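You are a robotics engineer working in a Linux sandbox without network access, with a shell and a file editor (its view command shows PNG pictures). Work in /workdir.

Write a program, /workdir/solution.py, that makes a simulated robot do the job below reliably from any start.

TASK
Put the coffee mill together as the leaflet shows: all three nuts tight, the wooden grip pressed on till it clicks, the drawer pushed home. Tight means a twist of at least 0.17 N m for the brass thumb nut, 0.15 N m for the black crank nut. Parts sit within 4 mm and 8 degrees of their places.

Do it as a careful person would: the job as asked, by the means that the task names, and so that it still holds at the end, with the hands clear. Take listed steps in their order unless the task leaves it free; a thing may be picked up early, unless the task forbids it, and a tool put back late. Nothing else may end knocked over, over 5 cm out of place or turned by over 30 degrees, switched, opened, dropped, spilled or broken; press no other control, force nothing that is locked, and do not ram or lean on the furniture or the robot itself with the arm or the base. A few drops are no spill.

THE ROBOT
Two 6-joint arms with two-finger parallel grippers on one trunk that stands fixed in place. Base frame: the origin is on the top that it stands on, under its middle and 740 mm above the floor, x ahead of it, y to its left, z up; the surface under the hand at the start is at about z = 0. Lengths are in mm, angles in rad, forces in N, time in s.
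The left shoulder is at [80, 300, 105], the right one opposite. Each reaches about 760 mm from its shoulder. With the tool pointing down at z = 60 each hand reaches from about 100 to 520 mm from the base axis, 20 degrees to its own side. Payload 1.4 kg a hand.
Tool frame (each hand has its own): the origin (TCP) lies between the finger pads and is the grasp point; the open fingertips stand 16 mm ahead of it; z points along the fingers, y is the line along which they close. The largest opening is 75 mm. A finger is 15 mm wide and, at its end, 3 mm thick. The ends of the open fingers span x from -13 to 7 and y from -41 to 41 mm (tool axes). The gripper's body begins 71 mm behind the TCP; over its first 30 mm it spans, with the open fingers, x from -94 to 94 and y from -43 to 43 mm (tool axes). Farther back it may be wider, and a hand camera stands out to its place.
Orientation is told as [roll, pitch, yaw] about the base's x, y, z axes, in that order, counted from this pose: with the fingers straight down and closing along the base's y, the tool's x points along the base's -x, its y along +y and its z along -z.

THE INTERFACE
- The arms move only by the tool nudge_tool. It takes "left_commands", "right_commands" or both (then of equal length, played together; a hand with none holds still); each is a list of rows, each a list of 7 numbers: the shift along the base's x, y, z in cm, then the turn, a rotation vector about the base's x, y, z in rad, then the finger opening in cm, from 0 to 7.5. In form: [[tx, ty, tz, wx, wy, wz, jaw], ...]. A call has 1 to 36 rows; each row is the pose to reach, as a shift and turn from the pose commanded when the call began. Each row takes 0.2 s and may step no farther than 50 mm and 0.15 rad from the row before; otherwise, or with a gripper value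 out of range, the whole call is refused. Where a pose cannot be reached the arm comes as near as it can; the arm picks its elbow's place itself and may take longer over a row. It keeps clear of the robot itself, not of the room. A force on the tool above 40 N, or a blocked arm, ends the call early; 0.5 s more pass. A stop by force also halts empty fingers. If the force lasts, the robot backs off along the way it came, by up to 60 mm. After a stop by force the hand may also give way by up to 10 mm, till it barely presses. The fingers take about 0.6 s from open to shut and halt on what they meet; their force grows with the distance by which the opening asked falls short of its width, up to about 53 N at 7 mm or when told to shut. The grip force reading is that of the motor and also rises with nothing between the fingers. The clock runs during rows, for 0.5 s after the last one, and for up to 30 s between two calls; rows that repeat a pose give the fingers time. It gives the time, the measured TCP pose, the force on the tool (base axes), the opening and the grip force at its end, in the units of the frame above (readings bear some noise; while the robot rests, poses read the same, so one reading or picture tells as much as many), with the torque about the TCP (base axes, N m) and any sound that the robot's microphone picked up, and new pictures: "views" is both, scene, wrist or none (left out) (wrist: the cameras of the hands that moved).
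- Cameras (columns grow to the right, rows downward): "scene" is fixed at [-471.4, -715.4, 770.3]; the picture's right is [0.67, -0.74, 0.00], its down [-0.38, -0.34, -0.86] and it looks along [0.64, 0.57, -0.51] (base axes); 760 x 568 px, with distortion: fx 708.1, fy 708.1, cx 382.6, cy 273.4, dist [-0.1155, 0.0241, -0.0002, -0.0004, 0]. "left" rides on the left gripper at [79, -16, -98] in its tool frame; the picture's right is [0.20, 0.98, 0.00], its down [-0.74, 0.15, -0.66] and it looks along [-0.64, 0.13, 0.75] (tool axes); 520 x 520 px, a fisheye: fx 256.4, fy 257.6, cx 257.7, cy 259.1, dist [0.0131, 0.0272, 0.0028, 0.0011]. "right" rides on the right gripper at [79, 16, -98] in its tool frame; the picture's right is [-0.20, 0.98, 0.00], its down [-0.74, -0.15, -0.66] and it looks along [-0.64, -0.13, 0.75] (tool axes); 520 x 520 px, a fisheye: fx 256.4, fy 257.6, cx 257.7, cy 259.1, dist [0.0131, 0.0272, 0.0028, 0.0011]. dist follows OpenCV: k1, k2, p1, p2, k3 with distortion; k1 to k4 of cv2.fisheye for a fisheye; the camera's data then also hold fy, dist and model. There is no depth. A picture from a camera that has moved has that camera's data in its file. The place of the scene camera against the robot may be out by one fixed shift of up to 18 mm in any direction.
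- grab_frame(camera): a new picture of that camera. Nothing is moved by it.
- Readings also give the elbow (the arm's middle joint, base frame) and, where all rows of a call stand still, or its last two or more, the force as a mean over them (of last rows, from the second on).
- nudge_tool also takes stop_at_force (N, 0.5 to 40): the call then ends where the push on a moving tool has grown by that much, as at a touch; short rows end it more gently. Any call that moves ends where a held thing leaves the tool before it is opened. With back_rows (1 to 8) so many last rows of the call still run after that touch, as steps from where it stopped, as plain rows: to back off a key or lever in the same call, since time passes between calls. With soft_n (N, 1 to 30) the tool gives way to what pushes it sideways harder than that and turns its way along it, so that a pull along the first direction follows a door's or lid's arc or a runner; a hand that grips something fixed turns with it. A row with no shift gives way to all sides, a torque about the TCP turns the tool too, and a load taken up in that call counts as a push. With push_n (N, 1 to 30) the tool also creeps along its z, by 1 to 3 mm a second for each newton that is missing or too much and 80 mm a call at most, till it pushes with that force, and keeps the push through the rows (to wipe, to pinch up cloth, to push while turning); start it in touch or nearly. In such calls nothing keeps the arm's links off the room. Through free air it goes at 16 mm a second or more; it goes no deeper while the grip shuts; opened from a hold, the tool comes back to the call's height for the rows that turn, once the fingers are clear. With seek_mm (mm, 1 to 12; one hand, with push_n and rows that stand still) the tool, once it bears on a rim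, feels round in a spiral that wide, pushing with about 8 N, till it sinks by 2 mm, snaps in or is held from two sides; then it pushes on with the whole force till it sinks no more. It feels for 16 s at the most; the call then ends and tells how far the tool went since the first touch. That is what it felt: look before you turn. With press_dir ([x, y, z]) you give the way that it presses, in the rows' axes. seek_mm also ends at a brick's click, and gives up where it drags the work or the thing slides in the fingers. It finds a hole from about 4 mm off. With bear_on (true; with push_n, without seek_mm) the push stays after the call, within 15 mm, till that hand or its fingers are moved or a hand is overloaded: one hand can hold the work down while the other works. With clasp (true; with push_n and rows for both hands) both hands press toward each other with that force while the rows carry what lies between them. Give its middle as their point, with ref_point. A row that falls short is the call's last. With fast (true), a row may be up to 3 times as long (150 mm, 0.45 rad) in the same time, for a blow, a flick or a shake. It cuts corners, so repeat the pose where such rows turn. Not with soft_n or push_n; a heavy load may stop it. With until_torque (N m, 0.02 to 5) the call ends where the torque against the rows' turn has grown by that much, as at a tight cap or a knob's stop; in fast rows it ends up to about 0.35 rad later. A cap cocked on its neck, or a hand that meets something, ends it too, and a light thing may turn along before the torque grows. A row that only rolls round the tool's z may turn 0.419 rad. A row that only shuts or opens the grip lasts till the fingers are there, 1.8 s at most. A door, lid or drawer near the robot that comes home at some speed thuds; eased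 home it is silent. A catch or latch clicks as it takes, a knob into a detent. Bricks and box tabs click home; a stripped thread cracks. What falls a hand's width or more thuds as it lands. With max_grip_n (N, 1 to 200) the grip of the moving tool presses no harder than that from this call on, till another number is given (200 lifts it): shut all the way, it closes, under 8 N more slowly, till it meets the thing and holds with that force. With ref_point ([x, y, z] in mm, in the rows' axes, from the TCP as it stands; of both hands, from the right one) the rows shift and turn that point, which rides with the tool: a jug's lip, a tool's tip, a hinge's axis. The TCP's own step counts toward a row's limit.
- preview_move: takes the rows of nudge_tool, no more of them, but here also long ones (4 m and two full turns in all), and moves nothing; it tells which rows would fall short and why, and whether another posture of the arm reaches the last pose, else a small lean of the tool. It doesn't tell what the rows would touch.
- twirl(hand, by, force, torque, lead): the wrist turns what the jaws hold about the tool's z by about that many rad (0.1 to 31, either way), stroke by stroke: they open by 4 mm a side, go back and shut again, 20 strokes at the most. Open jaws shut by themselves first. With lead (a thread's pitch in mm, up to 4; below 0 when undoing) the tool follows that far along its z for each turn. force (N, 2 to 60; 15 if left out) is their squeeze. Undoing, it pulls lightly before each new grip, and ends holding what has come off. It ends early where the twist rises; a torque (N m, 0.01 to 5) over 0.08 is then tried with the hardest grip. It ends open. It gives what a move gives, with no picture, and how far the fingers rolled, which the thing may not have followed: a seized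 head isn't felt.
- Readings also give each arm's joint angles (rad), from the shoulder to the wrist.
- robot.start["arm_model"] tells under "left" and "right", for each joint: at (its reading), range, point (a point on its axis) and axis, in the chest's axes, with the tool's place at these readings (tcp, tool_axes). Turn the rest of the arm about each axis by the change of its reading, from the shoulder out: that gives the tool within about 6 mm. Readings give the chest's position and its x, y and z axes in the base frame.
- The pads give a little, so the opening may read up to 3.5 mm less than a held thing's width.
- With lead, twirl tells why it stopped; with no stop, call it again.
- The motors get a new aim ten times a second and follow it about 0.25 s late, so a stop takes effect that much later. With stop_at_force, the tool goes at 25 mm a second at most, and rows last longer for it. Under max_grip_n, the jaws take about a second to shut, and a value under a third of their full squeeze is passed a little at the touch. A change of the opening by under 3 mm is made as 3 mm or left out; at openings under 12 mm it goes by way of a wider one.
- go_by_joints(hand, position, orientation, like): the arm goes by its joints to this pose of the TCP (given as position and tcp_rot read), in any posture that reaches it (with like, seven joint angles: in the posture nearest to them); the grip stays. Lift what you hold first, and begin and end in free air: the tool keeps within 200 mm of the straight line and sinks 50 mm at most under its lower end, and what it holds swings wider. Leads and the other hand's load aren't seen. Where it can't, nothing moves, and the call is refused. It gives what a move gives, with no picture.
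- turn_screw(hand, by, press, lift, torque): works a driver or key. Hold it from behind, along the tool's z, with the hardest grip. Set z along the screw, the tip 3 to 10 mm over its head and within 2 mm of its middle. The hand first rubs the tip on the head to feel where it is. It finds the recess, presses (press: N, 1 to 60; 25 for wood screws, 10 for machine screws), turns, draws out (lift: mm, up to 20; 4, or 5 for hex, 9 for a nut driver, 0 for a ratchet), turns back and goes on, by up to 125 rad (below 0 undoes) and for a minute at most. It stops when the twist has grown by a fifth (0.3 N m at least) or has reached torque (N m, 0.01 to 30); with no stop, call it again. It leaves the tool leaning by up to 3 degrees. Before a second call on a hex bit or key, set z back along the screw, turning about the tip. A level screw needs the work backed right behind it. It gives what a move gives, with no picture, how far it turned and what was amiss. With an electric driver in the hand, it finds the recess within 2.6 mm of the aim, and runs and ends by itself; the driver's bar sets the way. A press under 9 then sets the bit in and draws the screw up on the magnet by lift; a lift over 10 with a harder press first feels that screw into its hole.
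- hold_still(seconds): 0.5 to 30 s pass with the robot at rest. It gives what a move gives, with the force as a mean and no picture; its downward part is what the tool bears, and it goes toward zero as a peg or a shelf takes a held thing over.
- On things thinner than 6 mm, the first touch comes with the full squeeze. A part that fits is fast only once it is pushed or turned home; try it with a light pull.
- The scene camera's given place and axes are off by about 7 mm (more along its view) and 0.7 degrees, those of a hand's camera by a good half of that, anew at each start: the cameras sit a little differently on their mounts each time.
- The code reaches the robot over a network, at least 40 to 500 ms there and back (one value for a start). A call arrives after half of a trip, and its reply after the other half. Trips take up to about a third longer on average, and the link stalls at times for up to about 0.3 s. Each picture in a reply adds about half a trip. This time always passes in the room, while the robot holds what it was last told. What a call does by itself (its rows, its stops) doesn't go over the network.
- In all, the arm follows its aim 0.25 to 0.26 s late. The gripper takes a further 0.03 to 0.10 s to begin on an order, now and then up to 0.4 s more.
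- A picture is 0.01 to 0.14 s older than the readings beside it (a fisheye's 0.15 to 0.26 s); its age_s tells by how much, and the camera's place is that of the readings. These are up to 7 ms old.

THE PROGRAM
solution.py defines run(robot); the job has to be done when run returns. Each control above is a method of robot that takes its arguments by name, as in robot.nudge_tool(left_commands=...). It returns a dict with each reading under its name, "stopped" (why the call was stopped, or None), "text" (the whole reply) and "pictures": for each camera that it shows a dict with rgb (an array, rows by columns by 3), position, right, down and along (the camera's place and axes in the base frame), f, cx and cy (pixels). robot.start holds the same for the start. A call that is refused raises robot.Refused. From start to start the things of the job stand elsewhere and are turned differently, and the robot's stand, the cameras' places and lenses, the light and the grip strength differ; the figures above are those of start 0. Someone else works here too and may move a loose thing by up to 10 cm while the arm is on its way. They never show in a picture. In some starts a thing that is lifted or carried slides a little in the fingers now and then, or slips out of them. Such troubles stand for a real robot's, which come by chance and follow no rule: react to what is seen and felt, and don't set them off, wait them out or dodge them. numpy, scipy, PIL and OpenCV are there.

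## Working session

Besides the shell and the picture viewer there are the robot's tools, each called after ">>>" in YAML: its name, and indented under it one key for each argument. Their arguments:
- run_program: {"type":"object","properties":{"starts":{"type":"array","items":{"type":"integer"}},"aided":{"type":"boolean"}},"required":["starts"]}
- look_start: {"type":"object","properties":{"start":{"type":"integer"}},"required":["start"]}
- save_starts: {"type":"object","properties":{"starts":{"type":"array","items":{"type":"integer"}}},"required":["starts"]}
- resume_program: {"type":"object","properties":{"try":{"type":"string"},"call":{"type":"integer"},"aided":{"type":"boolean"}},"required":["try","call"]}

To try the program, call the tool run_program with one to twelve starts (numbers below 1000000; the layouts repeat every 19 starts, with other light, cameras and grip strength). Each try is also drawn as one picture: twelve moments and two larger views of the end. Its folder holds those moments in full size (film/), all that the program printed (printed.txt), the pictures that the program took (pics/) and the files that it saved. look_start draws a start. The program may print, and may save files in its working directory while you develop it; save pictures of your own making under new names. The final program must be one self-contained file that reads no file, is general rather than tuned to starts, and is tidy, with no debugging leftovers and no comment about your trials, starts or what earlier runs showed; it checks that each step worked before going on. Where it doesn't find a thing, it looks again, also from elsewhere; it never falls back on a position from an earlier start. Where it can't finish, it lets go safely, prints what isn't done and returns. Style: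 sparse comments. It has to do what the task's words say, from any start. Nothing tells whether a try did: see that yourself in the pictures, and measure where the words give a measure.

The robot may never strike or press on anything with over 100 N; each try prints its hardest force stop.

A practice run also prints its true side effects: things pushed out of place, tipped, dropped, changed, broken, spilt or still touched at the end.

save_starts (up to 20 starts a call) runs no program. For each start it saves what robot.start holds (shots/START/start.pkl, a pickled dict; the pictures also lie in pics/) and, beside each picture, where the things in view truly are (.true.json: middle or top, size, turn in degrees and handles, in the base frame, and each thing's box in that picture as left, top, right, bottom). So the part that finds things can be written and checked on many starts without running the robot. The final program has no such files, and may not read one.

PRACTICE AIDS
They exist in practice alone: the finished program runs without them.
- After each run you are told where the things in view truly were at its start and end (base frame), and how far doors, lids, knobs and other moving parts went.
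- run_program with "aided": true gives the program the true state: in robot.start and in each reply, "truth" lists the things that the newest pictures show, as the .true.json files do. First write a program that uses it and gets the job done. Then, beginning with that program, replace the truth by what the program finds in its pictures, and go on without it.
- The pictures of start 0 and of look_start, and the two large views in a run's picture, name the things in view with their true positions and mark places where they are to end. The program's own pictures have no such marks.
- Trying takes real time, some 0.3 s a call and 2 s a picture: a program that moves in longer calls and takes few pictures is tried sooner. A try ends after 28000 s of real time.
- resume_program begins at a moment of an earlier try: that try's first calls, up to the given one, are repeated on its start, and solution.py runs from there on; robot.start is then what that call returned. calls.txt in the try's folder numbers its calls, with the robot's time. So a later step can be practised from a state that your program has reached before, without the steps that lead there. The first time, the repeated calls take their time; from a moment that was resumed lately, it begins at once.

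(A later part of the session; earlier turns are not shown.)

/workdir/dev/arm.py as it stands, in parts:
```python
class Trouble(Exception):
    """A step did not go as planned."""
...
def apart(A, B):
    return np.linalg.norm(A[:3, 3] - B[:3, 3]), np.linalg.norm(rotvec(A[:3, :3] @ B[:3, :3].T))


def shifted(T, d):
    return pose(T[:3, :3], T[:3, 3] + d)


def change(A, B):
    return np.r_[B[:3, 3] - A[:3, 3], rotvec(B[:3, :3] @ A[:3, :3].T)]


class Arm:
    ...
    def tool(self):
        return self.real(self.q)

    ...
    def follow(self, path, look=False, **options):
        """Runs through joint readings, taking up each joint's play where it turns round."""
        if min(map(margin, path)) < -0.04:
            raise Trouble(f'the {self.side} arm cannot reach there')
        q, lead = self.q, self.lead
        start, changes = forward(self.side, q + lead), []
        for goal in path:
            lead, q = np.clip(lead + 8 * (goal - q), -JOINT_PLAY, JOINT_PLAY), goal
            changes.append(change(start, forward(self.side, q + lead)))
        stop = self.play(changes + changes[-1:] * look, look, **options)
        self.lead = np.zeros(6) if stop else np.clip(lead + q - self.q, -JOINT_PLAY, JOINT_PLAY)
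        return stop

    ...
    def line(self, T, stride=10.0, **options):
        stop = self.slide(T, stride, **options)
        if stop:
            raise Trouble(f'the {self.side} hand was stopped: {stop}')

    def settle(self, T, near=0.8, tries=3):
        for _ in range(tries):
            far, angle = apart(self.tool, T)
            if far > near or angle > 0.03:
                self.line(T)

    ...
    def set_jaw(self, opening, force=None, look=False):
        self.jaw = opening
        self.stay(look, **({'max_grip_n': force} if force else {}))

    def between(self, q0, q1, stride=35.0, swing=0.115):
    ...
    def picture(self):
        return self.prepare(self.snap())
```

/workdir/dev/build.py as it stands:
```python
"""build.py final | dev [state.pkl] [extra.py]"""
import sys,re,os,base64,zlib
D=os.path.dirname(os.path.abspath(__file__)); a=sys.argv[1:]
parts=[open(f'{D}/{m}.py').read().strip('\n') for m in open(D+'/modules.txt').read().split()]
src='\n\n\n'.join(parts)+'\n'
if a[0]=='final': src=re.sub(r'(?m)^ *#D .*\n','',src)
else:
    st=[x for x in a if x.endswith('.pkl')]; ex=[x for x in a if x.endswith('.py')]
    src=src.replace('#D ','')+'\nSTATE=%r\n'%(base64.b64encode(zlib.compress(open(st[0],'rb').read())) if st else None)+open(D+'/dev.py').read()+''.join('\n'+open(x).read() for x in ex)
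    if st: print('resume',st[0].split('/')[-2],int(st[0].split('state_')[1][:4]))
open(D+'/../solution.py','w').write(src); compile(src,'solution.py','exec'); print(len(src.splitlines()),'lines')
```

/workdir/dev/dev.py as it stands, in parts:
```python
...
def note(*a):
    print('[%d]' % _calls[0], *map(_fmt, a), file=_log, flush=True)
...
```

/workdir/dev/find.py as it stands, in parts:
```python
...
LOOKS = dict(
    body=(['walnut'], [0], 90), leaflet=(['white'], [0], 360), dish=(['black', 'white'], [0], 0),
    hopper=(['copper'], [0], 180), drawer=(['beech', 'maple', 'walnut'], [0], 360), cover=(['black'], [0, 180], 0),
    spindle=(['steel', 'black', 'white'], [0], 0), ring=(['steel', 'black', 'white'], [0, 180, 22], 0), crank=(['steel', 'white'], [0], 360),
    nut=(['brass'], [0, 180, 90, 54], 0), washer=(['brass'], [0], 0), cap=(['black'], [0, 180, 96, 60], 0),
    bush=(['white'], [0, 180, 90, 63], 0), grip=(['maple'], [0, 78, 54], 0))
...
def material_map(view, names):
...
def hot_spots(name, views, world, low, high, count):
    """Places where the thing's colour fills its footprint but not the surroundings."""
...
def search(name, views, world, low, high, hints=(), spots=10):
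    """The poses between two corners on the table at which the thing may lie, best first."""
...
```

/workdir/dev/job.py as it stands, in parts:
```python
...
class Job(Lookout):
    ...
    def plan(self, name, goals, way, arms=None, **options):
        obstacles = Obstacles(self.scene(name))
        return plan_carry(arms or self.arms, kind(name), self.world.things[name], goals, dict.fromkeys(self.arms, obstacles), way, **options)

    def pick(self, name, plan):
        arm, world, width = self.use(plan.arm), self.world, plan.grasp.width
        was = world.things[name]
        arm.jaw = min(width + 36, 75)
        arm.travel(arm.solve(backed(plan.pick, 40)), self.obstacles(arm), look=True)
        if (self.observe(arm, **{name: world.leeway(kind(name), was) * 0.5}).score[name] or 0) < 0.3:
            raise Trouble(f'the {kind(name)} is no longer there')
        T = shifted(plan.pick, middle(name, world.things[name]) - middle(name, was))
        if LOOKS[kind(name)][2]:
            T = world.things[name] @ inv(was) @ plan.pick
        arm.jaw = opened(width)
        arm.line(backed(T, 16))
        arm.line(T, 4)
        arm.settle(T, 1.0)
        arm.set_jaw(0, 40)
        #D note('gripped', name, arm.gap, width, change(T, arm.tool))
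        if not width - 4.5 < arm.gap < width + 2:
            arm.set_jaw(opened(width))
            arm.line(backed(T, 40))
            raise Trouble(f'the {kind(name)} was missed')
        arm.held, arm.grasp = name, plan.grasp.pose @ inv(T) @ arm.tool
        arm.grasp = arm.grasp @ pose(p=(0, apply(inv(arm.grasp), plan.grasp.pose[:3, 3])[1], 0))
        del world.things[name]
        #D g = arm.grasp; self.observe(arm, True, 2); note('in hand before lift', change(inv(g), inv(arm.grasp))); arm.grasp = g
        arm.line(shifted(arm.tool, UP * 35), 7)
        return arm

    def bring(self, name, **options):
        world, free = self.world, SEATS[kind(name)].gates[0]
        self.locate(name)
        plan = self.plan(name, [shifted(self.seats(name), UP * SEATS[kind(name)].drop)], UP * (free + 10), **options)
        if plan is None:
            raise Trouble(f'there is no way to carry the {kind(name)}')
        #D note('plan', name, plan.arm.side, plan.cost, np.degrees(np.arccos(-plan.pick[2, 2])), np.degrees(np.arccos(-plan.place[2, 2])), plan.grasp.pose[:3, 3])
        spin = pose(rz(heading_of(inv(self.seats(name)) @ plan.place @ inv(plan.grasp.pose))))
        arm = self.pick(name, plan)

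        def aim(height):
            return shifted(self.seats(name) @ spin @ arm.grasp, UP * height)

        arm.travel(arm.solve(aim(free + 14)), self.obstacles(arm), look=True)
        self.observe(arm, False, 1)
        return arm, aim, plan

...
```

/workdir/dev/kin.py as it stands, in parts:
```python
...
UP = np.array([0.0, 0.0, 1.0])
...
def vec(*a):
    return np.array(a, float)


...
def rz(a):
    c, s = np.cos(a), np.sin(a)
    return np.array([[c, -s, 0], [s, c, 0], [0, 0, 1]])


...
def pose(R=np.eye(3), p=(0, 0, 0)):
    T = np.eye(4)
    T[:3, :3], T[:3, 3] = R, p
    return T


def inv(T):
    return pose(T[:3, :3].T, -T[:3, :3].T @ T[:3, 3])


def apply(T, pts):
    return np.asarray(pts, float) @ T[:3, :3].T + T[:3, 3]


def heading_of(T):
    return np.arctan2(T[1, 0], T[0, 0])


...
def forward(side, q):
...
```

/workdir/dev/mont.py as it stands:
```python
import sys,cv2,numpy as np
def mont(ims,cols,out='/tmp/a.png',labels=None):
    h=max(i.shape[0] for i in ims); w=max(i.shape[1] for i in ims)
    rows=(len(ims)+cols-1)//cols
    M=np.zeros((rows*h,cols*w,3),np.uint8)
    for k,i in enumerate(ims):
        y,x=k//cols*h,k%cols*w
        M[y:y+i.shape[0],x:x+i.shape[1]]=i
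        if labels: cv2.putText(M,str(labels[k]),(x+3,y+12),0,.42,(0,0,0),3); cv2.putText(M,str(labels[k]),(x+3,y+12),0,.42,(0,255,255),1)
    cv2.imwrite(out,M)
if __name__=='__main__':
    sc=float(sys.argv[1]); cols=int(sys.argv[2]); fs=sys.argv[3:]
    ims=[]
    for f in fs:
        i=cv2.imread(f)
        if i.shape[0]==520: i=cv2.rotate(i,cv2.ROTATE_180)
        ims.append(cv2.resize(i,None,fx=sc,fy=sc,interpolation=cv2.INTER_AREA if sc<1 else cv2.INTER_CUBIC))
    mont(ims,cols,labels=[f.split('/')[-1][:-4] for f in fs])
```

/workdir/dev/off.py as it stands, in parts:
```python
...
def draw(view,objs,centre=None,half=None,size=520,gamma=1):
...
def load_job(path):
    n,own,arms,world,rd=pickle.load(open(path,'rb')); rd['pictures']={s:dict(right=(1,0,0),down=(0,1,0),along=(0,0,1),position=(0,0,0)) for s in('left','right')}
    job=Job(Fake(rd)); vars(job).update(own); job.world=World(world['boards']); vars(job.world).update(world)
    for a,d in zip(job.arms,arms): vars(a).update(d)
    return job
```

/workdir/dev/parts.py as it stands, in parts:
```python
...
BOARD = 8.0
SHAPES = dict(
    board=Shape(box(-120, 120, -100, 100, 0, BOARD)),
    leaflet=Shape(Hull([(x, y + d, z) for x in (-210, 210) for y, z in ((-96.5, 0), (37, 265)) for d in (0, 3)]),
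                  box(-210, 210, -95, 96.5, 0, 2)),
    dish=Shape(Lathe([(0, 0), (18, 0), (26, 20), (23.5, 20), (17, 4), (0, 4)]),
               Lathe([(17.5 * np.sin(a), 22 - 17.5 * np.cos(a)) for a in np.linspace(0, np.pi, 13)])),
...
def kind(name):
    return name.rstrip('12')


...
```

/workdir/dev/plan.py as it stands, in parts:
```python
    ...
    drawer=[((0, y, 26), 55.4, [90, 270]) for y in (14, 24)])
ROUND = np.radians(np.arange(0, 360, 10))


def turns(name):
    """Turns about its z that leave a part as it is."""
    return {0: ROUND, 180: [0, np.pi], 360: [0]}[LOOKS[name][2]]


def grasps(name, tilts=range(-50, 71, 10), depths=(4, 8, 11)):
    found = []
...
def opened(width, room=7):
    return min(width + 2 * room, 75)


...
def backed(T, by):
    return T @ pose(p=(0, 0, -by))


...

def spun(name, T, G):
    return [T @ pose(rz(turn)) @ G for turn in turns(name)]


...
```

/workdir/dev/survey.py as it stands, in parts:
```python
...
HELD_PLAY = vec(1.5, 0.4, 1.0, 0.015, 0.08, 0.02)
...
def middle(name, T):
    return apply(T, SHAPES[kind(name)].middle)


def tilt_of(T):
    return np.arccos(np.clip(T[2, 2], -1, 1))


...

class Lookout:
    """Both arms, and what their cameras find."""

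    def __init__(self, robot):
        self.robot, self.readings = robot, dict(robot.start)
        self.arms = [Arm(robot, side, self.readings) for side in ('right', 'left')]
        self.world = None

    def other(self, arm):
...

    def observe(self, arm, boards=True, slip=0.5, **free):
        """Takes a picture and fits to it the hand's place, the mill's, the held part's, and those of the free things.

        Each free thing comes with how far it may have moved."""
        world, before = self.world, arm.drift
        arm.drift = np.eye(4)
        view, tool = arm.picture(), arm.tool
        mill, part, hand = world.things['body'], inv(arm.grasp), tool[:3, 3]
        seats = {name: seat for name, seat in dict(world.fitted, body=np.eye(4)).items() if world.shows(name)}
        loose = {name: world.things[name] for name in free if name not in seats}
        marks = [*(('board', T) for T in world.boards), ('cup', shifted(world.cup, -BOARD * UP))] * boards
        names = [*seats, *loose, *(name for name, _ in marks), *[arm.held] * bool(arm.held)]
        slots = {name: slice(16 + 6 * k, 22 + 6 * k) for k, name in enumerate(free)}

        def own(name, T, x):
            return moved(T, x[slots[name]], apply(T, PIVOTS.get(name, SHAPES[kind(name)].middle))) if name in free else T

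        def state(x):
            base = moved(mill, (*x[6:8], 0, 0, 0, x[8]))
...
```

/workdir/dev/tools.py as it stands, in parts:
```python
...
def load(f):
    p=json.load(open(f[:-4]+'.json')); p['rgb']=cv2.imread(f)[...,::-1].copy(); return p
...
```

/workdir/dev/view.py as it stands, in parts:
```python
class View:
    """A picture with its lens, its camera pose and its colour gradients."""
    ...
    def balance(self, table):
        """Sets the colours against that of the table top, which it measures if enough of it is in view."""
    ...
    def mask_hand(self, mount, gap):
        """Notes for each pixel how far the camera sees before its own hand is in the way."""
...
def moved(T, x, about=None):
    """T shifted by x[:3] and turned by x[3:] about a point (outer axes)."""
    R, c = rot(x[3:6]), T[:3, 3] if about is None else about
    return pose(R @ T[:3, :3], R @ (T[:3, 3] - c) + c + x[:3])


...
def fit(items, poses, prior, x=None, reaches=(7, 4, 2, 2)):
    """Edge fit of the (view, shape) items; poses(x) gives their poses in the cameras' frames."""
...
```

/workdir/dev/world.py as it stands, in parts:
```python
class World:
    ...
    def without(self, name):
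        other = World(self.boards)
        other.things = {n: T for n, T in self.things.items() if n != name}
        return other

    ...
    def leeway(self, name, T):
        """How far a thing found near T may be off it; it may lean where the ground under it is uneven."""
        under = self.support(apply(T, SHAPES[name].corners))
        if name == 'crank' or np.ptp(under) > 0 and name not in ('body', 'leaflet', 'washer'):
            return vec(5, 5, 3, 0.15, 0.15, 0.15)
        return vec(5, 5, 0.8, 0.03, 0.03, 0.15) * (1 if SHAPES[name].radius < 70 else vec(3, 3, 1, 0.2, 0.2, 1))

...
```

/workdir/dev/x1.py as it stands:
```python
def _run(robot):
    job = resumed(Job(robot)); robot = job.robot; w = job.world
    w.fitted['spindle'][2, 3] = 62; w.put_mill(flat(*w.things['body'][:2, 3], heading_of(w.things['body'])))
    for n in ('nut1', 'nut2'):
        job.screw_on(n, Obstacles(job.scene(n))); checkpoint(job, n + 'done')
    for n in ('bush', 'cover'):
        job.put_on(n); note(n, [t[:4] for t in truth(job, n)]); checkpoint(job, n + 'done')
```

View /tmp/a.png

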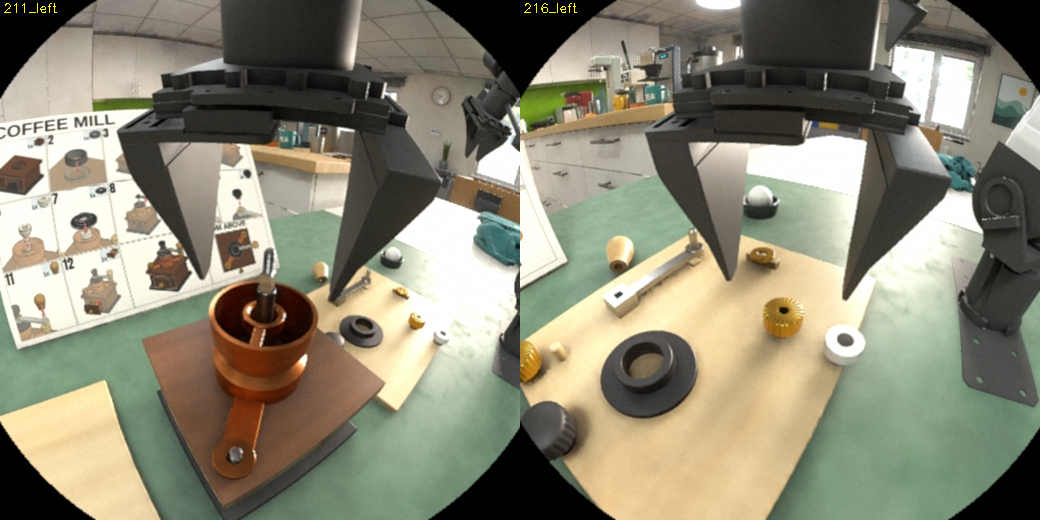

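```bash
cd /workdir/dev; python - <<'E'
s=open('arm.py').read()
s=s.replace('''        start, changes = forward(self.side, q + lead), []
        for goal in path:
''','''        start, changes = forward(self.side, q + lead), []
        for goal in [step for a, b in zip([q, *path], path) for step in self.between(a, b, 38, 0.12)]:
''')
open('arm.py','w').write(s)
s=open('job.py').read()
a=s.index("        arm.settle(T, 1.0)"); b=s.index("        arm.line(shifted(arm.tool, UP * 35), 7)")
s=s[:a]+'''        arm.settle(T, 2.0, 2)
        arm.set_jaw(0, 40, look=True)
        #D note('gripped', name, arm.gap, width, change(T, arm.tool))
        if not width - 4.5 < arm.gap < width + 2:
            arm.set_jaw(opened(width))
            arm.line(backed(T, 40))
            raise Trouble(f'the {kind(name)} was missed')
        self.observe(arm, **{name: world.leeway(kind(name), was) * 0.5})
        part = world.things.pop(name)
        if not LOOKS[kind(name)][2]:
            part = part @ pose(rz(heading_of(inv(part) @ T @ inv(plan.grasp.pose))))
        arm.held, arm.grasp = name, inv(part) @ arm.tool
        arm.grasp = arm.grasp @ pose(p=(0, apply(inv(arm.grasp), plan.grasp.pose[:3, 3])[1], 0))
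        #D note('in hand', change(inv(plan.grasp.pose), inv(arm.grasp)), apply(inv(arm.tool) @ part, plan.grasp.pose[:3, 3])[1])
'''+s[b:]
s=s.replace("""        if not LOOKS[kind(name)][2]:
            part = part @ pose(rz(heading_of(inv(part) @ T @ inv(plan.grasp.pose))))
""","""        part = min(spun(kind(name), part, np.eye(4), 2), key=lambda U: apart(U @ plan.grasp.pose, arm.tool)[1])
""")
s=s.replace("self.observe(arm, False, 1)\n","self.observe(arm, False, 1, search=True)\n")
open('job.py','w').write(s)
s=open('plan.py').read()
s=s.replace('''ROUND = np.radians(np.arange(0, 360, 10))


def turns(name):
    """Turns about its z that leave a part as it is."""
    return {0: ROUND, 180: [0, np.pi], 360: [0]}[LOOKS[name][2]]


''','''

''').replace('''def spun(name, T, G):
    return [T @ pose(rz(turn)) @ G for turn in turns(name)]''','''def spun(name, T, G, step=10):
    """T @ G for all turns about its z that leave the part as it is."""
    return [T @ pose(rz(turn)) @ G for turn in np.radians(np.arange(0, 360, LOOKS[name][2] or step))]''')
open('plan.py','w').write(s)
s=open('survey.py').read()
s=s.replace("def observe(self, arm, boards=True, slip=0.5, **free):","def observe(self, arm, boards=True, slip=0.5, search=False, **free):")
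s=s.replace("""        view, tool = arm.picture(), arm.tool
""","""        view, tool = arm.picture(), arm.tool
        if search:
            arm.grasp = slipped(arm, view)
""")
s=s.replace('''class Lookout:''','''def slipped(arm, view):
    """The grasp that fits the picture best, among those that a slide in the fingers may have led to."""
    shape, down, found = SHAPES[kind(arm.held)], -arm.tool[2, :3], []
    for slide in (0, 4, -4, 8, 13):
        for turn in np.array([0, -1, 1, -2, 2]) * min(5 / shape.radius, 0.22):
            part = moved(inv(arm.grasp), np.r_[slide * down, 0, turn, 0], vec(0, 0, 6))
            f = fit([(view, shape)], lambda x: [inv(arm.mount) @ moved(part, x, vec(0, 0, 6))], HELD_PLAY, reaches=(5, 3, 2))
            found.append((f.score[0] - 0.04 * bool(slide or turn), part if found else None, f.x))
    _, part, x = max(found, key=lambda f: f[0])
    #D note('slipped', sorted([round(f[0], 2) for f in found])[-3:], found[0][0], part is not None and change(inv(arm.grasp), moved(part, x, vec(0, 0, 6))))
    return arm.grasp if part is None else inv(moved(part, x, vec(0, 0, 6)))


class Lookout:''')
s=s.replace("""marks = [*(('board', T) for T in world.boards), ('cup', shifted(world.cup, -BOARD * UP))] * boards""","""marks = [*zip(('board1', 'board2'), world.boards), ('cup', shifted(world.cup, -BOARD * UP))] * boards""")
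open('survey.py','w').write(s)
E
python build.py dev ../runs/012_start3/state_0176_end.pkl x1.py
```

```text
resume 012_start3 176
1818 lines
```

>>> resume_program:
  try: "012_start3"
  call: 176
  aided: true

```text
start 3: the program ran to its end; ended at 1188 s after 252 calls; force stops 0; side effects: none; picture: runs/024_start3/film.png
truly, at the start (base frame, mm): coffee mill body middle [269.0, 71.0, 49.0], turned -93.0 degrees; ring burr middle [225.0, 187.0, 16.0], turned 28.0 degrees; burr spindle middle [230.0, 295.0, 64.0], turned -90.0 degrees; copper hopper middle [360.0, 247.0, 34.0], turned 150.0 degrees; spindle bush middle [185.0, -182.0, 17.0], turned -90.0 degrees; hopper cover middle [277.0, -110.0, 15.0], turned -90.0 degrees; mill crank middle [340.0, -177.0, 23.0], turned -90.0 degrees; brass washer middle [280.0, -245.0, 18.0], turned -90.0 degrees; grounds drawer middle [172.0, 389.0, 30.0], turned 175.0 degrees; brass thumb nut middle [342.0, -51.0, 18.0], turned -25.0 degrees; brass thumb nut middle [227.0, -184.0, 18.0], turned 37.0 degrees; black crank nut middle [282.0, -46.0, 20.0], turned -9.0 degrees; wooden crank grip middle [406.0, -174.0, 13.0], turned -83.0 degrees; table football ball middle [354.0, -357.0, 22.0], turned 106.0 degrees; small ball dish middle [354.0, -357.0, 10.0], turned -74.0 degrees; burr board middle [280.0, 300.0, 17.0], turned -90.0 degrees
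truly, at the end (base frame, mm): coffee mill body middle [268.0, 72.0, 49.0], turned -93.0 degrees; burr spindle middle [268.0, 72.0, 118.0], turned -149.0 degrees; copper hopper middle [268.0, 72.0, 110.0], turned 132.0 degrees; spindle bush middle [268.0, 72.0, 135.0], turned -68.0 degrees; hopper cover middle [268.0, 73.0, 143.0], turned -76.0 degrees; mill crank middle [340.0, -177.0, 23.0], turned -90.0 degrees; brass washer middle [280.0, -245.0, 18.0], turned -90.0 degrees; grounds drawer middle [172.0, 389.0, 30.0], turned 175.0 degrees; brass thumb nut middle [223.0, 121.0, 99.0], turned 142.0 degrees; brass thumb nut middle [313.0, 23.0, 98.0], turned 98.0 degrees; black crank nut middle [282.0, -46.0, 20.0], turned -9.0 degrees; wooden crank grip middle [406.0, -174.0, 13.0], turned -83.0 degrees; burr board middle [280.0, 300.0, 17.0], turned -90.0 degrees; crank board middle [280.0, -160.0, 10.0], turned -90.0 degrees; table football ball middle [354.0, -357.0, 22.0], turned 106.0 degrees; coffee mill leaflet middle [568.0, 74.0, 133.0], turned -91.0 degrees
```

```bash
cd /workdir; cat runs/024*/log.txt | cut -c1-200 | grep -v "turn [1-9]"
```

```text
[178] obs [-0.93 -0.32  0.19][-0.3 -0.1 -0.4] mill [-1.12 -1.1   0.  ] spi:31 hop:53 bod:44 boa:82 boa:62
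[178] locate nut1 [(0.47 2.10 0) (0.47 2.00 0) (0.47 2.00 0) (0.47 2.00 0)]
[178] plan nut1 left 6.26 15.08 15.00 [-2.26  0.   21.68]
[180] obs [-1.19 -0.56 -2.97][ 0.3 -0.2 -0.3] mill [0. 0. 0.] (nut1 [-0.41 -0.24  0.08][-0.   0.3 -0. ]) nut:55 boa:68
[183] gripped nut1 23.50 24.30 [ 1.73 -2.9  -1.45][-0.5 -0.4  0. ]
[183] obs [-2.27  0.52 -2.78][ 0.2 -0.1 -0.4] mill [0. 0. 0.] (nut1 [ 0.04 -0.26  0.28][ 0.1 -0.2  0. ]) nut:57 boa:63
[183] in hand [ 1.62 -0.01 -1.99][-0.   0.8 -0.1] 0.16
[185] slipped [0.53 0.55 0.60] 0.60 False
[185] obs [-0.37 -0.2  -3.43][0.4 0.  0. ] mill [ 0.84  0.45 -0.  ] nut1 [ 0.17  0.2  -0.22][ 0.1  0.1 -0. ] -0.37 spi:35 hop:49 bod:50 nut:60
[185] stroke 2.00
[186] obs [-0.09  0.2  -3.15][0.5 0.2 0.1] mill [ 0.21 -0.44 -0.01] nut1 [ 0.05  0.01 -0.01][ 0.   0.3 -0. ] -0.63 spi:34 hop:50 bod:50 nut:55
[186]    off [0.47 1.75 2.1 ][0.  0.4 0.8]
[187] obs [ 0.19  0.08 -2.89][0.4 0.1 0. ] mill [-0.42 -0.17 -0.  ] nut1 [-0.04 -0.01 -0.01][ 0.   0.1 -0. ] -0.42 spi:30 hop:50 bod:49 nut:57
[187]    off [0.89 0.71 1.25][-0.1  0.2  0.4]
[188] obs [ 0.09  0.06 -3.33][ 0.4  0.  -0. ] mill [-0.2  -0.13  0.  ] nut1 [ 0.03 -0.01  0.  ][ 0.   0.1 -0. ] -0.58 spi:31 hop:50 bod:48 nut:57
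[188]    off [ 0.36  0.65 -0.88][ 0.   0.1 -0.1]
[189] obs [ 0.06 -0.03 -3.33][ 0.3 -0.1 -0. ] mill [-0.14  0.07  0.  ] nut1 [-0.01 -0.   -0.01][ 0.   0.1 -0. ] -0.45 spi:34 hop:50 bod:49 nut:56
[189]    off [-0.43  0.07  0.08][ 0.1  0.1 -0.3]
[190]    down [1.39 0.5  5.16][-0.3 -0.5 -0.1] [-1.10 1.60 -1.90]
[191]    seek None [(the left tool went since the first touch [0.10 0.00 -2.70])] 391.80
[191]    sought [-0.   -0.43  1.7 ][-0.2 -3.2  0.1] [1.60 0.10 5.30]
[192]    turn 0 None [ 0.17 -2.9   0.02] [-0.90 2.80 -1.50] 0.06 23.50
[277]    seated [([313.00 22.00 98.00] [89.00 108.00] 110.00 0)]
[277] ---- checkpoint seated
[278]    tight stopped in row 18 (left hand): the torque grew by the amount asked; the commanded pose is now the measured one 0.42 [0.00 -0.04 0.01]
[280]    after [([313.00 22.00 98.00] [89.00 108.00] 98.00 0)]
[280] obs [-0.11 -0.56 -2.03][ 0.  -0.1  0. ] mill [0.26 1.26 0.  ] (nut1 [0.1  0.19 0.8 ][ 0.7 -0.9  0. ]) spi:25 hop:46 nut:60 bod:30
[280] ---- checkpoint nut1done
[282] obs [-0.67  0.75 -0.64][-0.6  0.2 -0.3] mill [ 0.56 -1.27  0.01] hop:36 nut:37 bod:59 boa:72 boa:57
[282] locate nut2 [(0.49 2.30 0) (0.49 2.20 1) (0.48 2.20 0) (0.48 2.20 0)]
[282] plan nut2 left 5.28 20.65 20.00 [-2.67  0.   21.54]
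[284] obs [-2.35 -1.22 -2.3 ][0.4 0.  0. ] mill [-0.05 -0.18  0.  ] (nut2 [0.4  1.62 0.12][-0.1 -0.2  0.1]) hop:8 nut:44 bod:58 nut:64 boa:52
[288] gripped nut2 23.80 24.30 [-0.45 -1.68 -0.83][-0.2  0.3  0. ]
[288] obs [-1.13 -0.42 -1.96][ 0.1 -0.1  0.2] mill [-0.02  0.36 -0.  ] (nut2 [ 1.17 -0.26  0.2 ][ 0.1 -0.1 -0. ]) hop:28 nut:38 bod:47 nut:56 boa:55
[288] in hand [ 0.93  0.08 -0.96][-0.2  0.7  0.2] 0.02
[290] slipped [0.32 0.37 0.41] 0.41 False
[290] obs [-0.09  0.47 -0.82][0.3 0.3 0. ] mill [ 0.2  -1.06 -0.  ] nut2 [-0.05 -0.02 -0.01][ 0.3  2.  -0.2] -0.02 spi:19 hop:44 nut:33 bod:59 nut:41
[290] stroke 2.60
[291] obs [ 0.02  0.   -0.31][0.2 0.4 0. ] mill [-0.04 -0.01 -0.  ] nut2 [0.25 0.06 0.01][-0.   0.7  0. ] -0.53 hop:39 nut:21 bod:59 nut:35
[291]    off [-0.19 -0.99  3.86][-0.1  0.8  0. ]
[292] obs [ 0.11  0.01 -0.39][-0.   0.2  0. ] mill [-0.25 -0.03 -0.  ] nut2 [ 0.01  0.03 -0.02][0.  0.7 0. ] -0.22 hop:37 nut:31 bod:57 nut:35
[292]    off [-0.12 -0.93  1.79][-0.1  0.4  0.2]
[293] obs [-0.03  0.06 -0.14][0.1 0.2 0. ] mill [ 0.06 -0.15 -0.  ] nut2 [ 0.07  0.02 -0.01][ 0.   0.1 -0. ] -0.56 hop:37 nut:32 bod:57 nut:39
[293]    off [-0.12 -0.17 -0.16][-0.2 -0.   0.1]
[294]    down [ 0.33 -0.75  9.27][-0.3 -0.6  0. ] [-1.10 1.80 -0.90]
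[295]    seek None [(the left tool went since the first touch [-2.00 0.30 -4.40])] 748.90
[295]    sought [-3.23 -1.56  4.39][ 0.6 -4.  -0.4] [6.70 -0.80 1.40]
[296]    turn 0 None [-5.63 -0.8   4.  ] [2.80 1.10 9.90] 0.07 23.50
[360]    seated [([223.00 121.00 99.00] [89.00 108.00] -160.00 0) ([313.00 23.00 98.00] [89.00 108.00] 98.00 0)]
[360] ---- checkpoint seated
[361]    tight None 0.93 [0.10 -0.17 0.08]
[363]    after [([223.00 121.00 99.00] [89.00 108.00] 142.00 0) ([313.00 23.00 98.00] [89.00 108.00] 98.00 0)]
[363] obs [ 0.52 -0.68 -0.37][-0.1 -0.  -0.1] mill [-1.16  1.54  0.01] (nut2 [0.01 0.39 1.54][-0.6 -2.1 -0. ]) spi:35 hop:49 nut:58 bod:64
[363] ---- checkpoint nut2done
[365] obs [-2.59 -1.25  0.42][-0.3 -0.3 -0.5] mill [-1.66  0.44  0.  ] hop:45 nut:30 bod:50 boa:74 boa:52 cup:50
[365] locate bush [(0.65 3.30 4) (0.65 3.30 4) (0.49 2.00 45) (0.45 1.80 54)]
[365] plan bush left 2.92 13.80 10.00 [-2.17  0.   24.79]
[367] obs [-3.15 -1.25 -2.44][ 0.5 -0.5  0.1] mill [0. 0. 0.] (bush [ 0.52  0.17 -0.77][ 3.4 -1.4  0. ]) bus:55 boa:70
[372] gripped bush 22.40 23.90 [-0.69 -2.49  1.17][-0.5 -0.2  0.1]
[372] obs [-3.08  1.09 -2.4 ][ 0.3 -0.2 -0. ] mill [0. 0. 0.] (bush [-1.04  0.1   1.94][-0.7  1.9 -0. ]) bus:44 boa:75
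[372] in hand [ 1.05  0.14 -0.88][-0.3  3.4 -0.1] 0.01
[374] slipped [0.42 0.43 0.47] 0.47 False
[374] obs [-0.65  0.23 -0.95][-0.  -0.2  0. ] mill [ 1.47 -0.52 -0.  ] bush [ 0.17 -0.09 -0.01][-0.1 -1.2  0.1] -0.44 spi:26 hop:44 nut:30 nut:28 bod:63 bus:47
[375] obs [ 0.05  0.18 -1.59][-0.1 -0.2  0. ] mill [-0.1 -0.4 -0. ] bush [-0.    0.   -0.02][-0.   0.1  0. ] -0.71 spi:28 hop:43 nut:14 nut:25 bod:60 bus:47
[375]    off [ 0.75 -0.67  0.86][-0.   0.2  0. ]
[376] obs [-0.09 -0.44 -1.94][-0.  -0.1 -0. ] mill [0.2  0.99 0.  ] bush [ 0.    0.01 -0.02][-0.   0.1  0. ] -0.57 spi:29 hop:43 nut:11 nut:26 bod:61 bus:50
[376]    off [ 0.72 -1.67  0.07][ 0.3  0.1 -0.1]
[377] obs [-0.24 -0.09 -1.95][ 0.2 -0.2 -0. ] mill [0.54 0.2  0.  ] bush [-0.    0.01 -0.03][-0.  -0.3  0. ] -0.60 spi:28 hop:44 nut:10 nut:28 bod:61 bus:48
[377]    off [-1.13 -0.1   1.18][-0.1 -0.2 -0.1]
[378] obs [-0.13  0.02 -1.4 ][-0.  -0.3  0. ] mill [ 0.3  -0.05 -0.  ] bush [ 0.01  0.01 -0.01][-0.  -0.1  0. ] -0.42 spi:28 hop:43 nut:13 nut:31 bod:63 bus:47
[378]    off [ 0.17 -0.93 -0.42][-0.4  0.  -0. ]
[379]    down False [-0.47 -0.7  29.61][ 0.1  0.1 -0.1] [2.20 -3.20 2.20]
[380] obs [-0.07 -0.28 -2.03][-0.1 -0.1 -0. ] mill [0.16 0.63 0.  ] bush [ 0.12 -0.04  0.04][0.  0.4 0. ] -0.78 spi:16 hop:48 nut:27 bod:60 bus:56
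[380]    off [ 0.41 -0.9   2.01][ 0.4  0.4 -0. ]
[381] obs [-0.05 -0.07 -1.96][-0.  -0.1  0. ] mill [ 0.11  0.15 -0.  ] bush [ 0.02 -0.03  0.  ][-0.   0.2  0. ] -0.86 spi:18 hop:48 nut:27 bod:61 bus:57
[381]    off [ 0.18 -0.36  2.08][0.3 0.2 0. ]
[382]    down False [-0.12  0.36 13.48][-0.2 -0.2  0.1] [2.40 -2.40 1.60]
[383] obs [ 0.31 -0.03 -1.52][-0.  -0.4  0. ] mill [-0.7   0.07 -0.  ] bush [-0.03  0.02 -0.05][-0.  -0.3  0. ] -1.11 spi:23 hop:51 nut:27 bod:60 bus:53
[383]    off [ 0.8  -0.25  4.28][-0.5 -0.5 -0.1]
[384] obs [ 0.15  0.28 -1.2 ][-0.1 -0.4  0. ] mill [-0.35 -0.64 -0.  ] bush [-0.02  0.01 -0.03][ 0.  -0.2 -0. ] -0.51 spi:19 hop:50 nut:23 bod:61 bus:50
[384]    off [-1.4   1.6   0.81][-0.1 -0.1 -0.2]
[385] obs [-0.08  0.04 -1.44][ 0.  -0.3 -0. ] mill [ 0.19 -0.08  0.  ] bush [-0.   -0.   -0.01][ 0.  -0.2 -0. ] -0.28 spi:23 hop:52 nut:26 bod:61 bus:50
[385]    off [-0.74  0.76 -0.62][-0.2 -0.   0. ]
[386] obs [ 0.2   0.09 -1.62][-0.1 -0.3  0. ] mill [-0.46 -0.21 -0.  ] bush [ 0.07  0.01 -0.  ][ 0.   0.1 -0. ] -0.76 spi:18 hop:53 nut:25 bod:60 bus:55
[386]    off [ 1.12 -0.79 -0.38][ 0.  -0.1  0.1]
[387]    down True [ 0.15 -1.57  1.29][ 0.1 -0.2 -0.1] [-1.60 3.30 -2.20]
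[389] obs [-0.02 -0.22 -1.33][-0.1 -0.4 -0. ] mill [0.05 0.49 0.  ] (bush [-0.96  0.49  1.86][-0.9 -0.9 -0. ]) spi:30 hop:48 nut:32 nut:23 bus:76 bod:60
[389] bush [([268.00 72.00 135.00] [126.00 143.00] -67.00 0)]
[389] ---- checkpoint bushdone
[391] obs [-0.63  0.18  0.03][-0.3 -0.  -0.2] mill [-0.12 -0.98  0.01] spi:41 hop:52 nut:11 bus:13 bod:48 boa:84
[391] locate cover [(0.00 -0.30 0) (0.10 -0.50 179) (0.05 -0.70 179) (0.05 -0.80 179)]
[392] obs [-2.15  0.03 -0.28][0.1 0.  0.5] mill [ 1.67 -0.45 -0.01] bod:56 boa:70
[392] locate cover [(0.36 1.30 176) (0.33 1.20 176) (0.26 0.60 176) (0.18 -0.20 3)]
[393] obs [-0.88  0.79 -0.7 ][-0.5 -0.2 -0.3] mill [-1.28  0.1  -0.  ] bod:48 boa:90 boa:77
[393] locate cover [(0.23 0.40 176) (0.20 0.00 175) (0.18 -0.30 1) (0.01 -0.60 1)]
[412] plan cover left 1.71 19.94 20.00 [-3.32  0.   19.5 ]
[413] obs [-3.6  -0.52 -3.1 ][ 0.8  0.2 -0.3] mill [0. 0. 0.] (cover [-0.72 -0.79 -0.  ][ 0.2 -0.1 -0. ]) cov:71 boa:75
[416] gripped cover 34.70 35.40 [-0.03 -2.    0.29][-0.6 -0.1 -0.4]
[416] obs [-2.68 -0.94 -1.45][ 0.3 -0.1 -0.4] mill [0. 0. 0.] (cover [ 0.04  0.07 -0.02][-0.3  0.2  0. ]) cov:74 boa:65
[416] in hand [4.07 0.03 0.87][-0.2  1.1 -0.5] 0.18
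[418] slipped [0.59 0.59 0.63] 0.63 False
[418] obs [-0.33  0.12 -1.86][ 0.3  0.1 -0. ] mill [ 0.73 -0.27  0.  ] cover [-0.16  0.41  0.33][-0.2 -1.3  0.2] 0.52 spi:26 hop:49 nut:29 bus:67 bod:58 cov:63
[419] obs [ 0.22 -0.28 -0.98][ 0.1 -0.2 -0. ] mill [-0.5   0.63  0.  ] cover [0.01 0.   0.05][ 0.   0.2 -0. ] 0.40 spi:19 hop:53 nut:29 bus:64 bod:58 cov:61
[419]    off [ 1.08 -0.66  3.64][-0.2 -0.1 -0.1]
[420] obs [ 0.19 -0.1  -1.19][-0.1 -0.1 -0. ] mill [-0.43  0.23  0.  ] cover [-0.02  0.02  0.02][-0. -0.  0.] 0.40 spi:19 hop:52 nut:25 bus:60 bod:58 cov:63
[420]    off [-0.02  0.21 -0.01][ 0.3  0.2 -0.2]
[421]    down False [ 0.45 -0.28 11.39][ 0.1  0.  -0.2] [2.40 -1.60 0.70]
[422] obs [-0.08 -0.15 -0.91][-0.  -0.2 -0. ] mill [0.18 0.33 0.  ] cover [0.07 0.02 0.03][ 0.   0.4 -0. ] 0.18 spi:20 hop:57 nut:31 bod:59 cov:59
[422]    off [-1.11 -0.28  2.65][0.2 0.1 0. ]
[423] obs [-0.35 -0.03 -0.67][-0.  -0.3 -0. ] mill [0.79 0.08 0.  ] cover [-0.03  0.    0.  ][ 0.   0.2 -0. ] 0.11 spi:21 hop:56 nut:31 bod:59 cov:60
[423]    off [-0.97 -0.49  2.51][ 0.  -0.1  0.1]
[424] obs [-0.03  0.02 -1.06][ 0.  -0.2 -0. ] mill [ 0.07 -0.05  0.  ] cover [0.05 0.04 0.01][ 0.  -0.1 -0. ] 0.23 spi:32 hop:55 nut:32 bod:61 cov:60
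[424]    off [ 0.48 -0.62 -0.37][-0.3 -0.2  0.2]
[425] obs [ 0.07 -0.05 -1.04][-0.1 -0.3  0. ] mill [-0.16  0.12 -0.  ] cover [-0.03  0.01  0.01][ 0. -0. -0.] 0.26 spi:30 hop:55 nut:36 bod:60 cov:58
[425]    off [ 1.16 -0.63 -0.54][-0.3 -0.4 -0.2]
[426]    down False [-0.58 -0.03 -0.38][-0.4 -0.2 -0.2] [1.30 -1.00 6.20]
[428] obs [ 0.1  -0.16 -0.59][-0.2 -0.6  0. ] mill [-0.22  0.37 -0.  ] (cover [0.66 0.47 0.01][-0.2 -0.8  0. ]) spi:28 hop:53 nut:32 cov:55 bod:68
[428] cover [([268.00 73.00 143.00] [136.00 149.00] -76.00 0)]
[428] ---- checkpoint coverdone
```

```bash
cd /workdir/runs/024*; ls o039*; grep -n "turn [0-9]" log.txt | tail -18 | cut -c1-150; ls pics/*.png | sed -n '34,46p' | tr '\n' ' '; python ../../dev/mont.py 0.7 4 o0391*.png o0392*.png o0393*.png o0413*.png o0290*.png o0293*.png o0389*.png o0428*.png
```

```text
o0391_locate.pkl
o0391_locate_cover.png
o0392_locate.pkl
o0392_locate_cover.png
o0393_locate.pkl
o0393_locate_cover.png
38:[261]    turn 16 None [ 1.51  1.22 -0.7 ] [-2.70 2.60 0.10] 0.11 24.10
39:[265]    turn 17 None [ 1.37  1.5  -1.53] [-1.80 3.50 -0.30] 0.04 24.10
40:[269]    turn 18 None [ 1.25  2.46 -1.23] [1.30 0.60 4.20] 0.14 24.10
41:[273]    turn 19 stopped in row 4 (left hand):  [-0.2   0.6   0.35] [-1.90 2.70 0.10] -0.07 24.10
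67:[296]    turn 0 None [-5.63 -0.8   4.  ] [2.80 1.10 9.90] 0.07 23.50
68:[300]    turn 1 None [-4.18  0.32  3.74] [-1.80 1.20 3.10] 0.03 23.80
69:[304]    turn 2 None [-4.25 -0.17  4.05] [-1.80 1.80 3.80] 0.07 23.80
70:[308]    turn 3 None [-3.97 -0.32  3.9 ] [-2.60 2.30 0.90] 0.08 23.80
71:[312]    turn 4 None [-4.49 -0.09  2.68] [-1.50 0.70 1.10] 0.06 23.80
72:[317]    turn 5 None [-3.13  0.18  3.62] [-2.10 1.10 0.20] 0.12 23.80
73:[321]    turn 6 None [-4.05 -0.43  3.05] [-0.70 1.30 2.40] 0.07 24.10
74:[326]    turn 7 None [-4.14 -0.55  1.23] [-2.20 1.60 2.10] 0.07 23.80
75:[330]    turn 8 None [-4.02 -0.15  2.21] [-1.00 1.80 2.50] 0.07 23.80
76:[335]    turn 9 None [-5.22 -1.31  1.81] [-1.90 1.70 0.80] 0.08 23.80
77:[340]    turn 10 None [-4.2  -0.49  1.14] [-1.90 1.30 1.10] 0.04 23.80
78:[345]    turn 11 None [-5.55 -1.32  0.77] [-2.60 1.20 0.50] 0.04 23.80
79:[350]    turn 12 None [-5.85 -1.27  0.26] [-1.50 2.30 -0.50] 0.06 24.10
80:[355]    turn 13 stopped in row 17 (left hand): [-2.02 -4.09 -0.08] [1.70 -0.80 0.90] -0.07 24.10
pics/442_left.png pics/445_left.png pics/447_right.png pics/448_right.png pics/449_right.png pics/451_right.png pics/452_right.png pics/453_right.png pics/454_right.png pics/455_right.png pics/456_right.png pics/457_right.png pics/458_right.png 
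```

View /tmp/a.png

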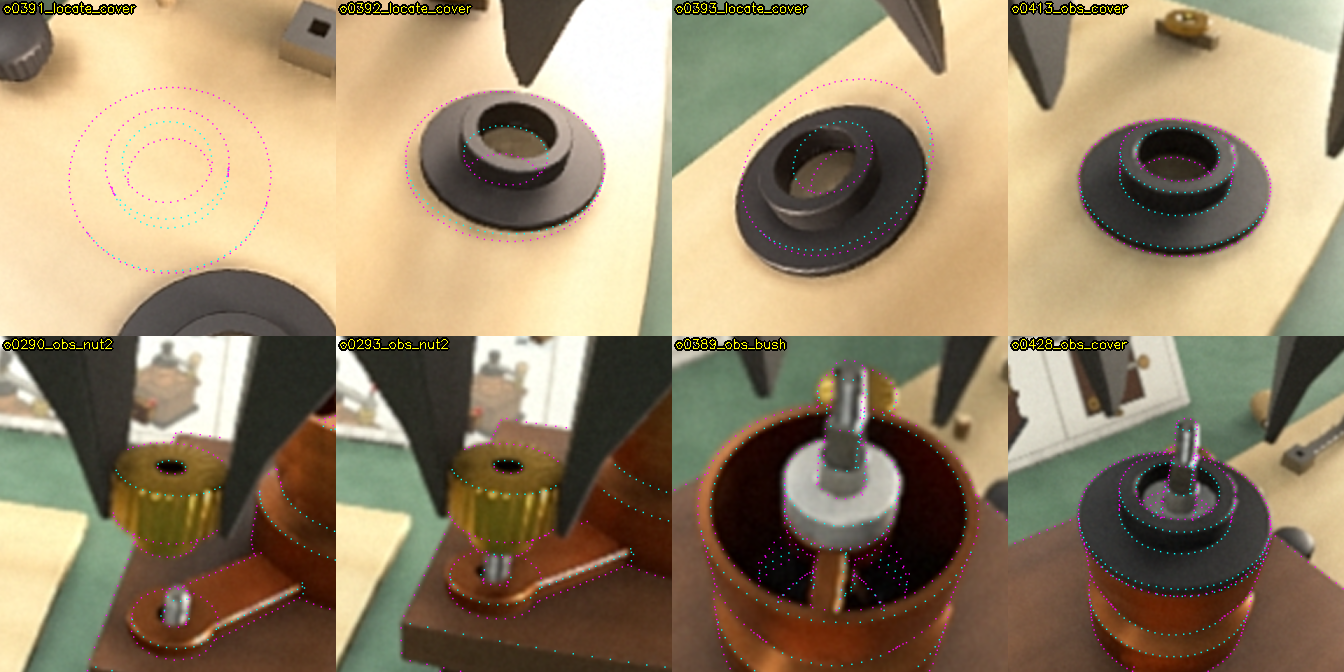

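```bash
cd /workdir/dev; cat >> off.py <<'E'
def load_view(job,run,pic,pk):
    """pic: pics/NNN_side (no ext), pk: oNNNN_tag.pkl"""
    d=json.load(open(f'{run}/pics/{pic}.json')); d['rgb']=cv2.imread(f'{run}/pics/{pic}.png')[...,::-1]
    side,q,gap,C,mount,things,held=pickle.load(open(f'{run}/{pk}','rb')); v=View(d,C); v.arm=job.arms[side=='left']; v.q,v.gap=q,gap
    v.mask_hand(mount,gap); v.balance(v.arm.table); v.things=things
    return v
E
cat > t12.py <<'E'
from off import *
R='../runs/024_start3'; job=load_job(R+'/state_0389_bushdone.pkl'); w=job.world
T=w.things['cover']; print(T)
vs=[load_view(job,R,f'{447+k}_right',f'o0{391+k}_locate.pkl') for k in range(3)]
c=middle('cover',T)
for n in (1,2,3):
    print(hot_spots('cover',vs[:n],w.without('cover'),c-130,c+130,5))
    f=search('cover',vs[:n],w.without('cover'),c-130,c+130,[T],5); print([(round(x.edge,2),round(x.merit,1),int(np.degrees(tilt_of(x.pose))),middle('cover',x.pose)) for x in f[:5]])
mont([draw(v,[(SHAPES['cover'],T)]) for v in vs]+[cv2.rotate((255*np.dstack([material_map(v,['black'])]*3)).astype(np.uint8),cv2.ROTATE_180) for v in vs],3)
E
OMP_NUM_THREADS=1 python t12.py
```

```text
[[  -0.95   -0.3    -0.    276.36]
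 [   0.3    -0.95    0.   -106.87]
 [  -0.      0.      1.      8.41]
 [   0.      0.      0.      1.  ]]
[array([ 238.34, -148.86,   11.74]), array([ 254.34, -128.86,   11.74]), array([ 266.34, -164.86,   11.74]), array([302.34, -32.86,   3.74]), array([274.34, -20.86,   3.74])]
[(np.float64(0.17), np.float64(-0.3), 20, array([286.46, -25.9 ,   3.41])), (np.float64(0.15), np.float64(-0.3), 168, array([294.45, -17.27,   6.38])), (np.float64(0.0), np.float64(-0.3), 0, array([ 273.95, -110.13,   14.64])), (np.float64(0.15), np.float64(-0.4), 11, array([284.99, -27.79,   5.36])), (np.float64(0.13), np.float64(-0.5), 178, array([274.85, -21.76,   5.3 ]))]
[array([ 230.34, -144.86,   11.74]), array([306.34, -36.86,  11.74]), array([ 246.34, -124.86,   11.74]), array([ 214.34, -124.86,   11.74]), array([ 262.34, -168.86,   11.74])]
[(np.float64(0.36), np.float64(1.3), 176, array([ 230.06, -145.43,   13.66])), (np.float64(0.33), np.float64(1.2), 176, array([ 229.91, -149.32,   12.19])), (np.float64(0.26), np.float64(0.6), 176, array([ 230.  , -145.31,   13.78])), (np.float64(0.18), np.float64(-0.2), 3, array([ 233.88, -153.38,   14.14])), (np.float64(0.16), np.float64(-0.3), 7, array([ 230.25, -141.06,   14.24]))]
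[array([ 230.34, -148.86,   11.74]), array([ 246.34, -128.86,   11.74]), array([ 218.34, -124.86,   11.74]), array([302.34, -32.86,   3.74]), array([ 262.34, -164.86,   11.74])]
[(np.float64(0.23), np.float64(0.4), 176, array([ 229.66, -149.77,   11.58])), (np.float64(0.2), np.float64(0.0), 175, array([ 229.89, -143.78,   15.17])), (np.float64(0.18), np.float64(-0.3), 1, array([ 230.39, -151.39,   14.43])), (np.float64(0.01), np.float64(-0.6), 1, array([ 275.97, -108.82,   14.54])), (np.float64(0.09), np.float64(-0.8), 173, array([284.48, -43.26,  19.49]))]
```

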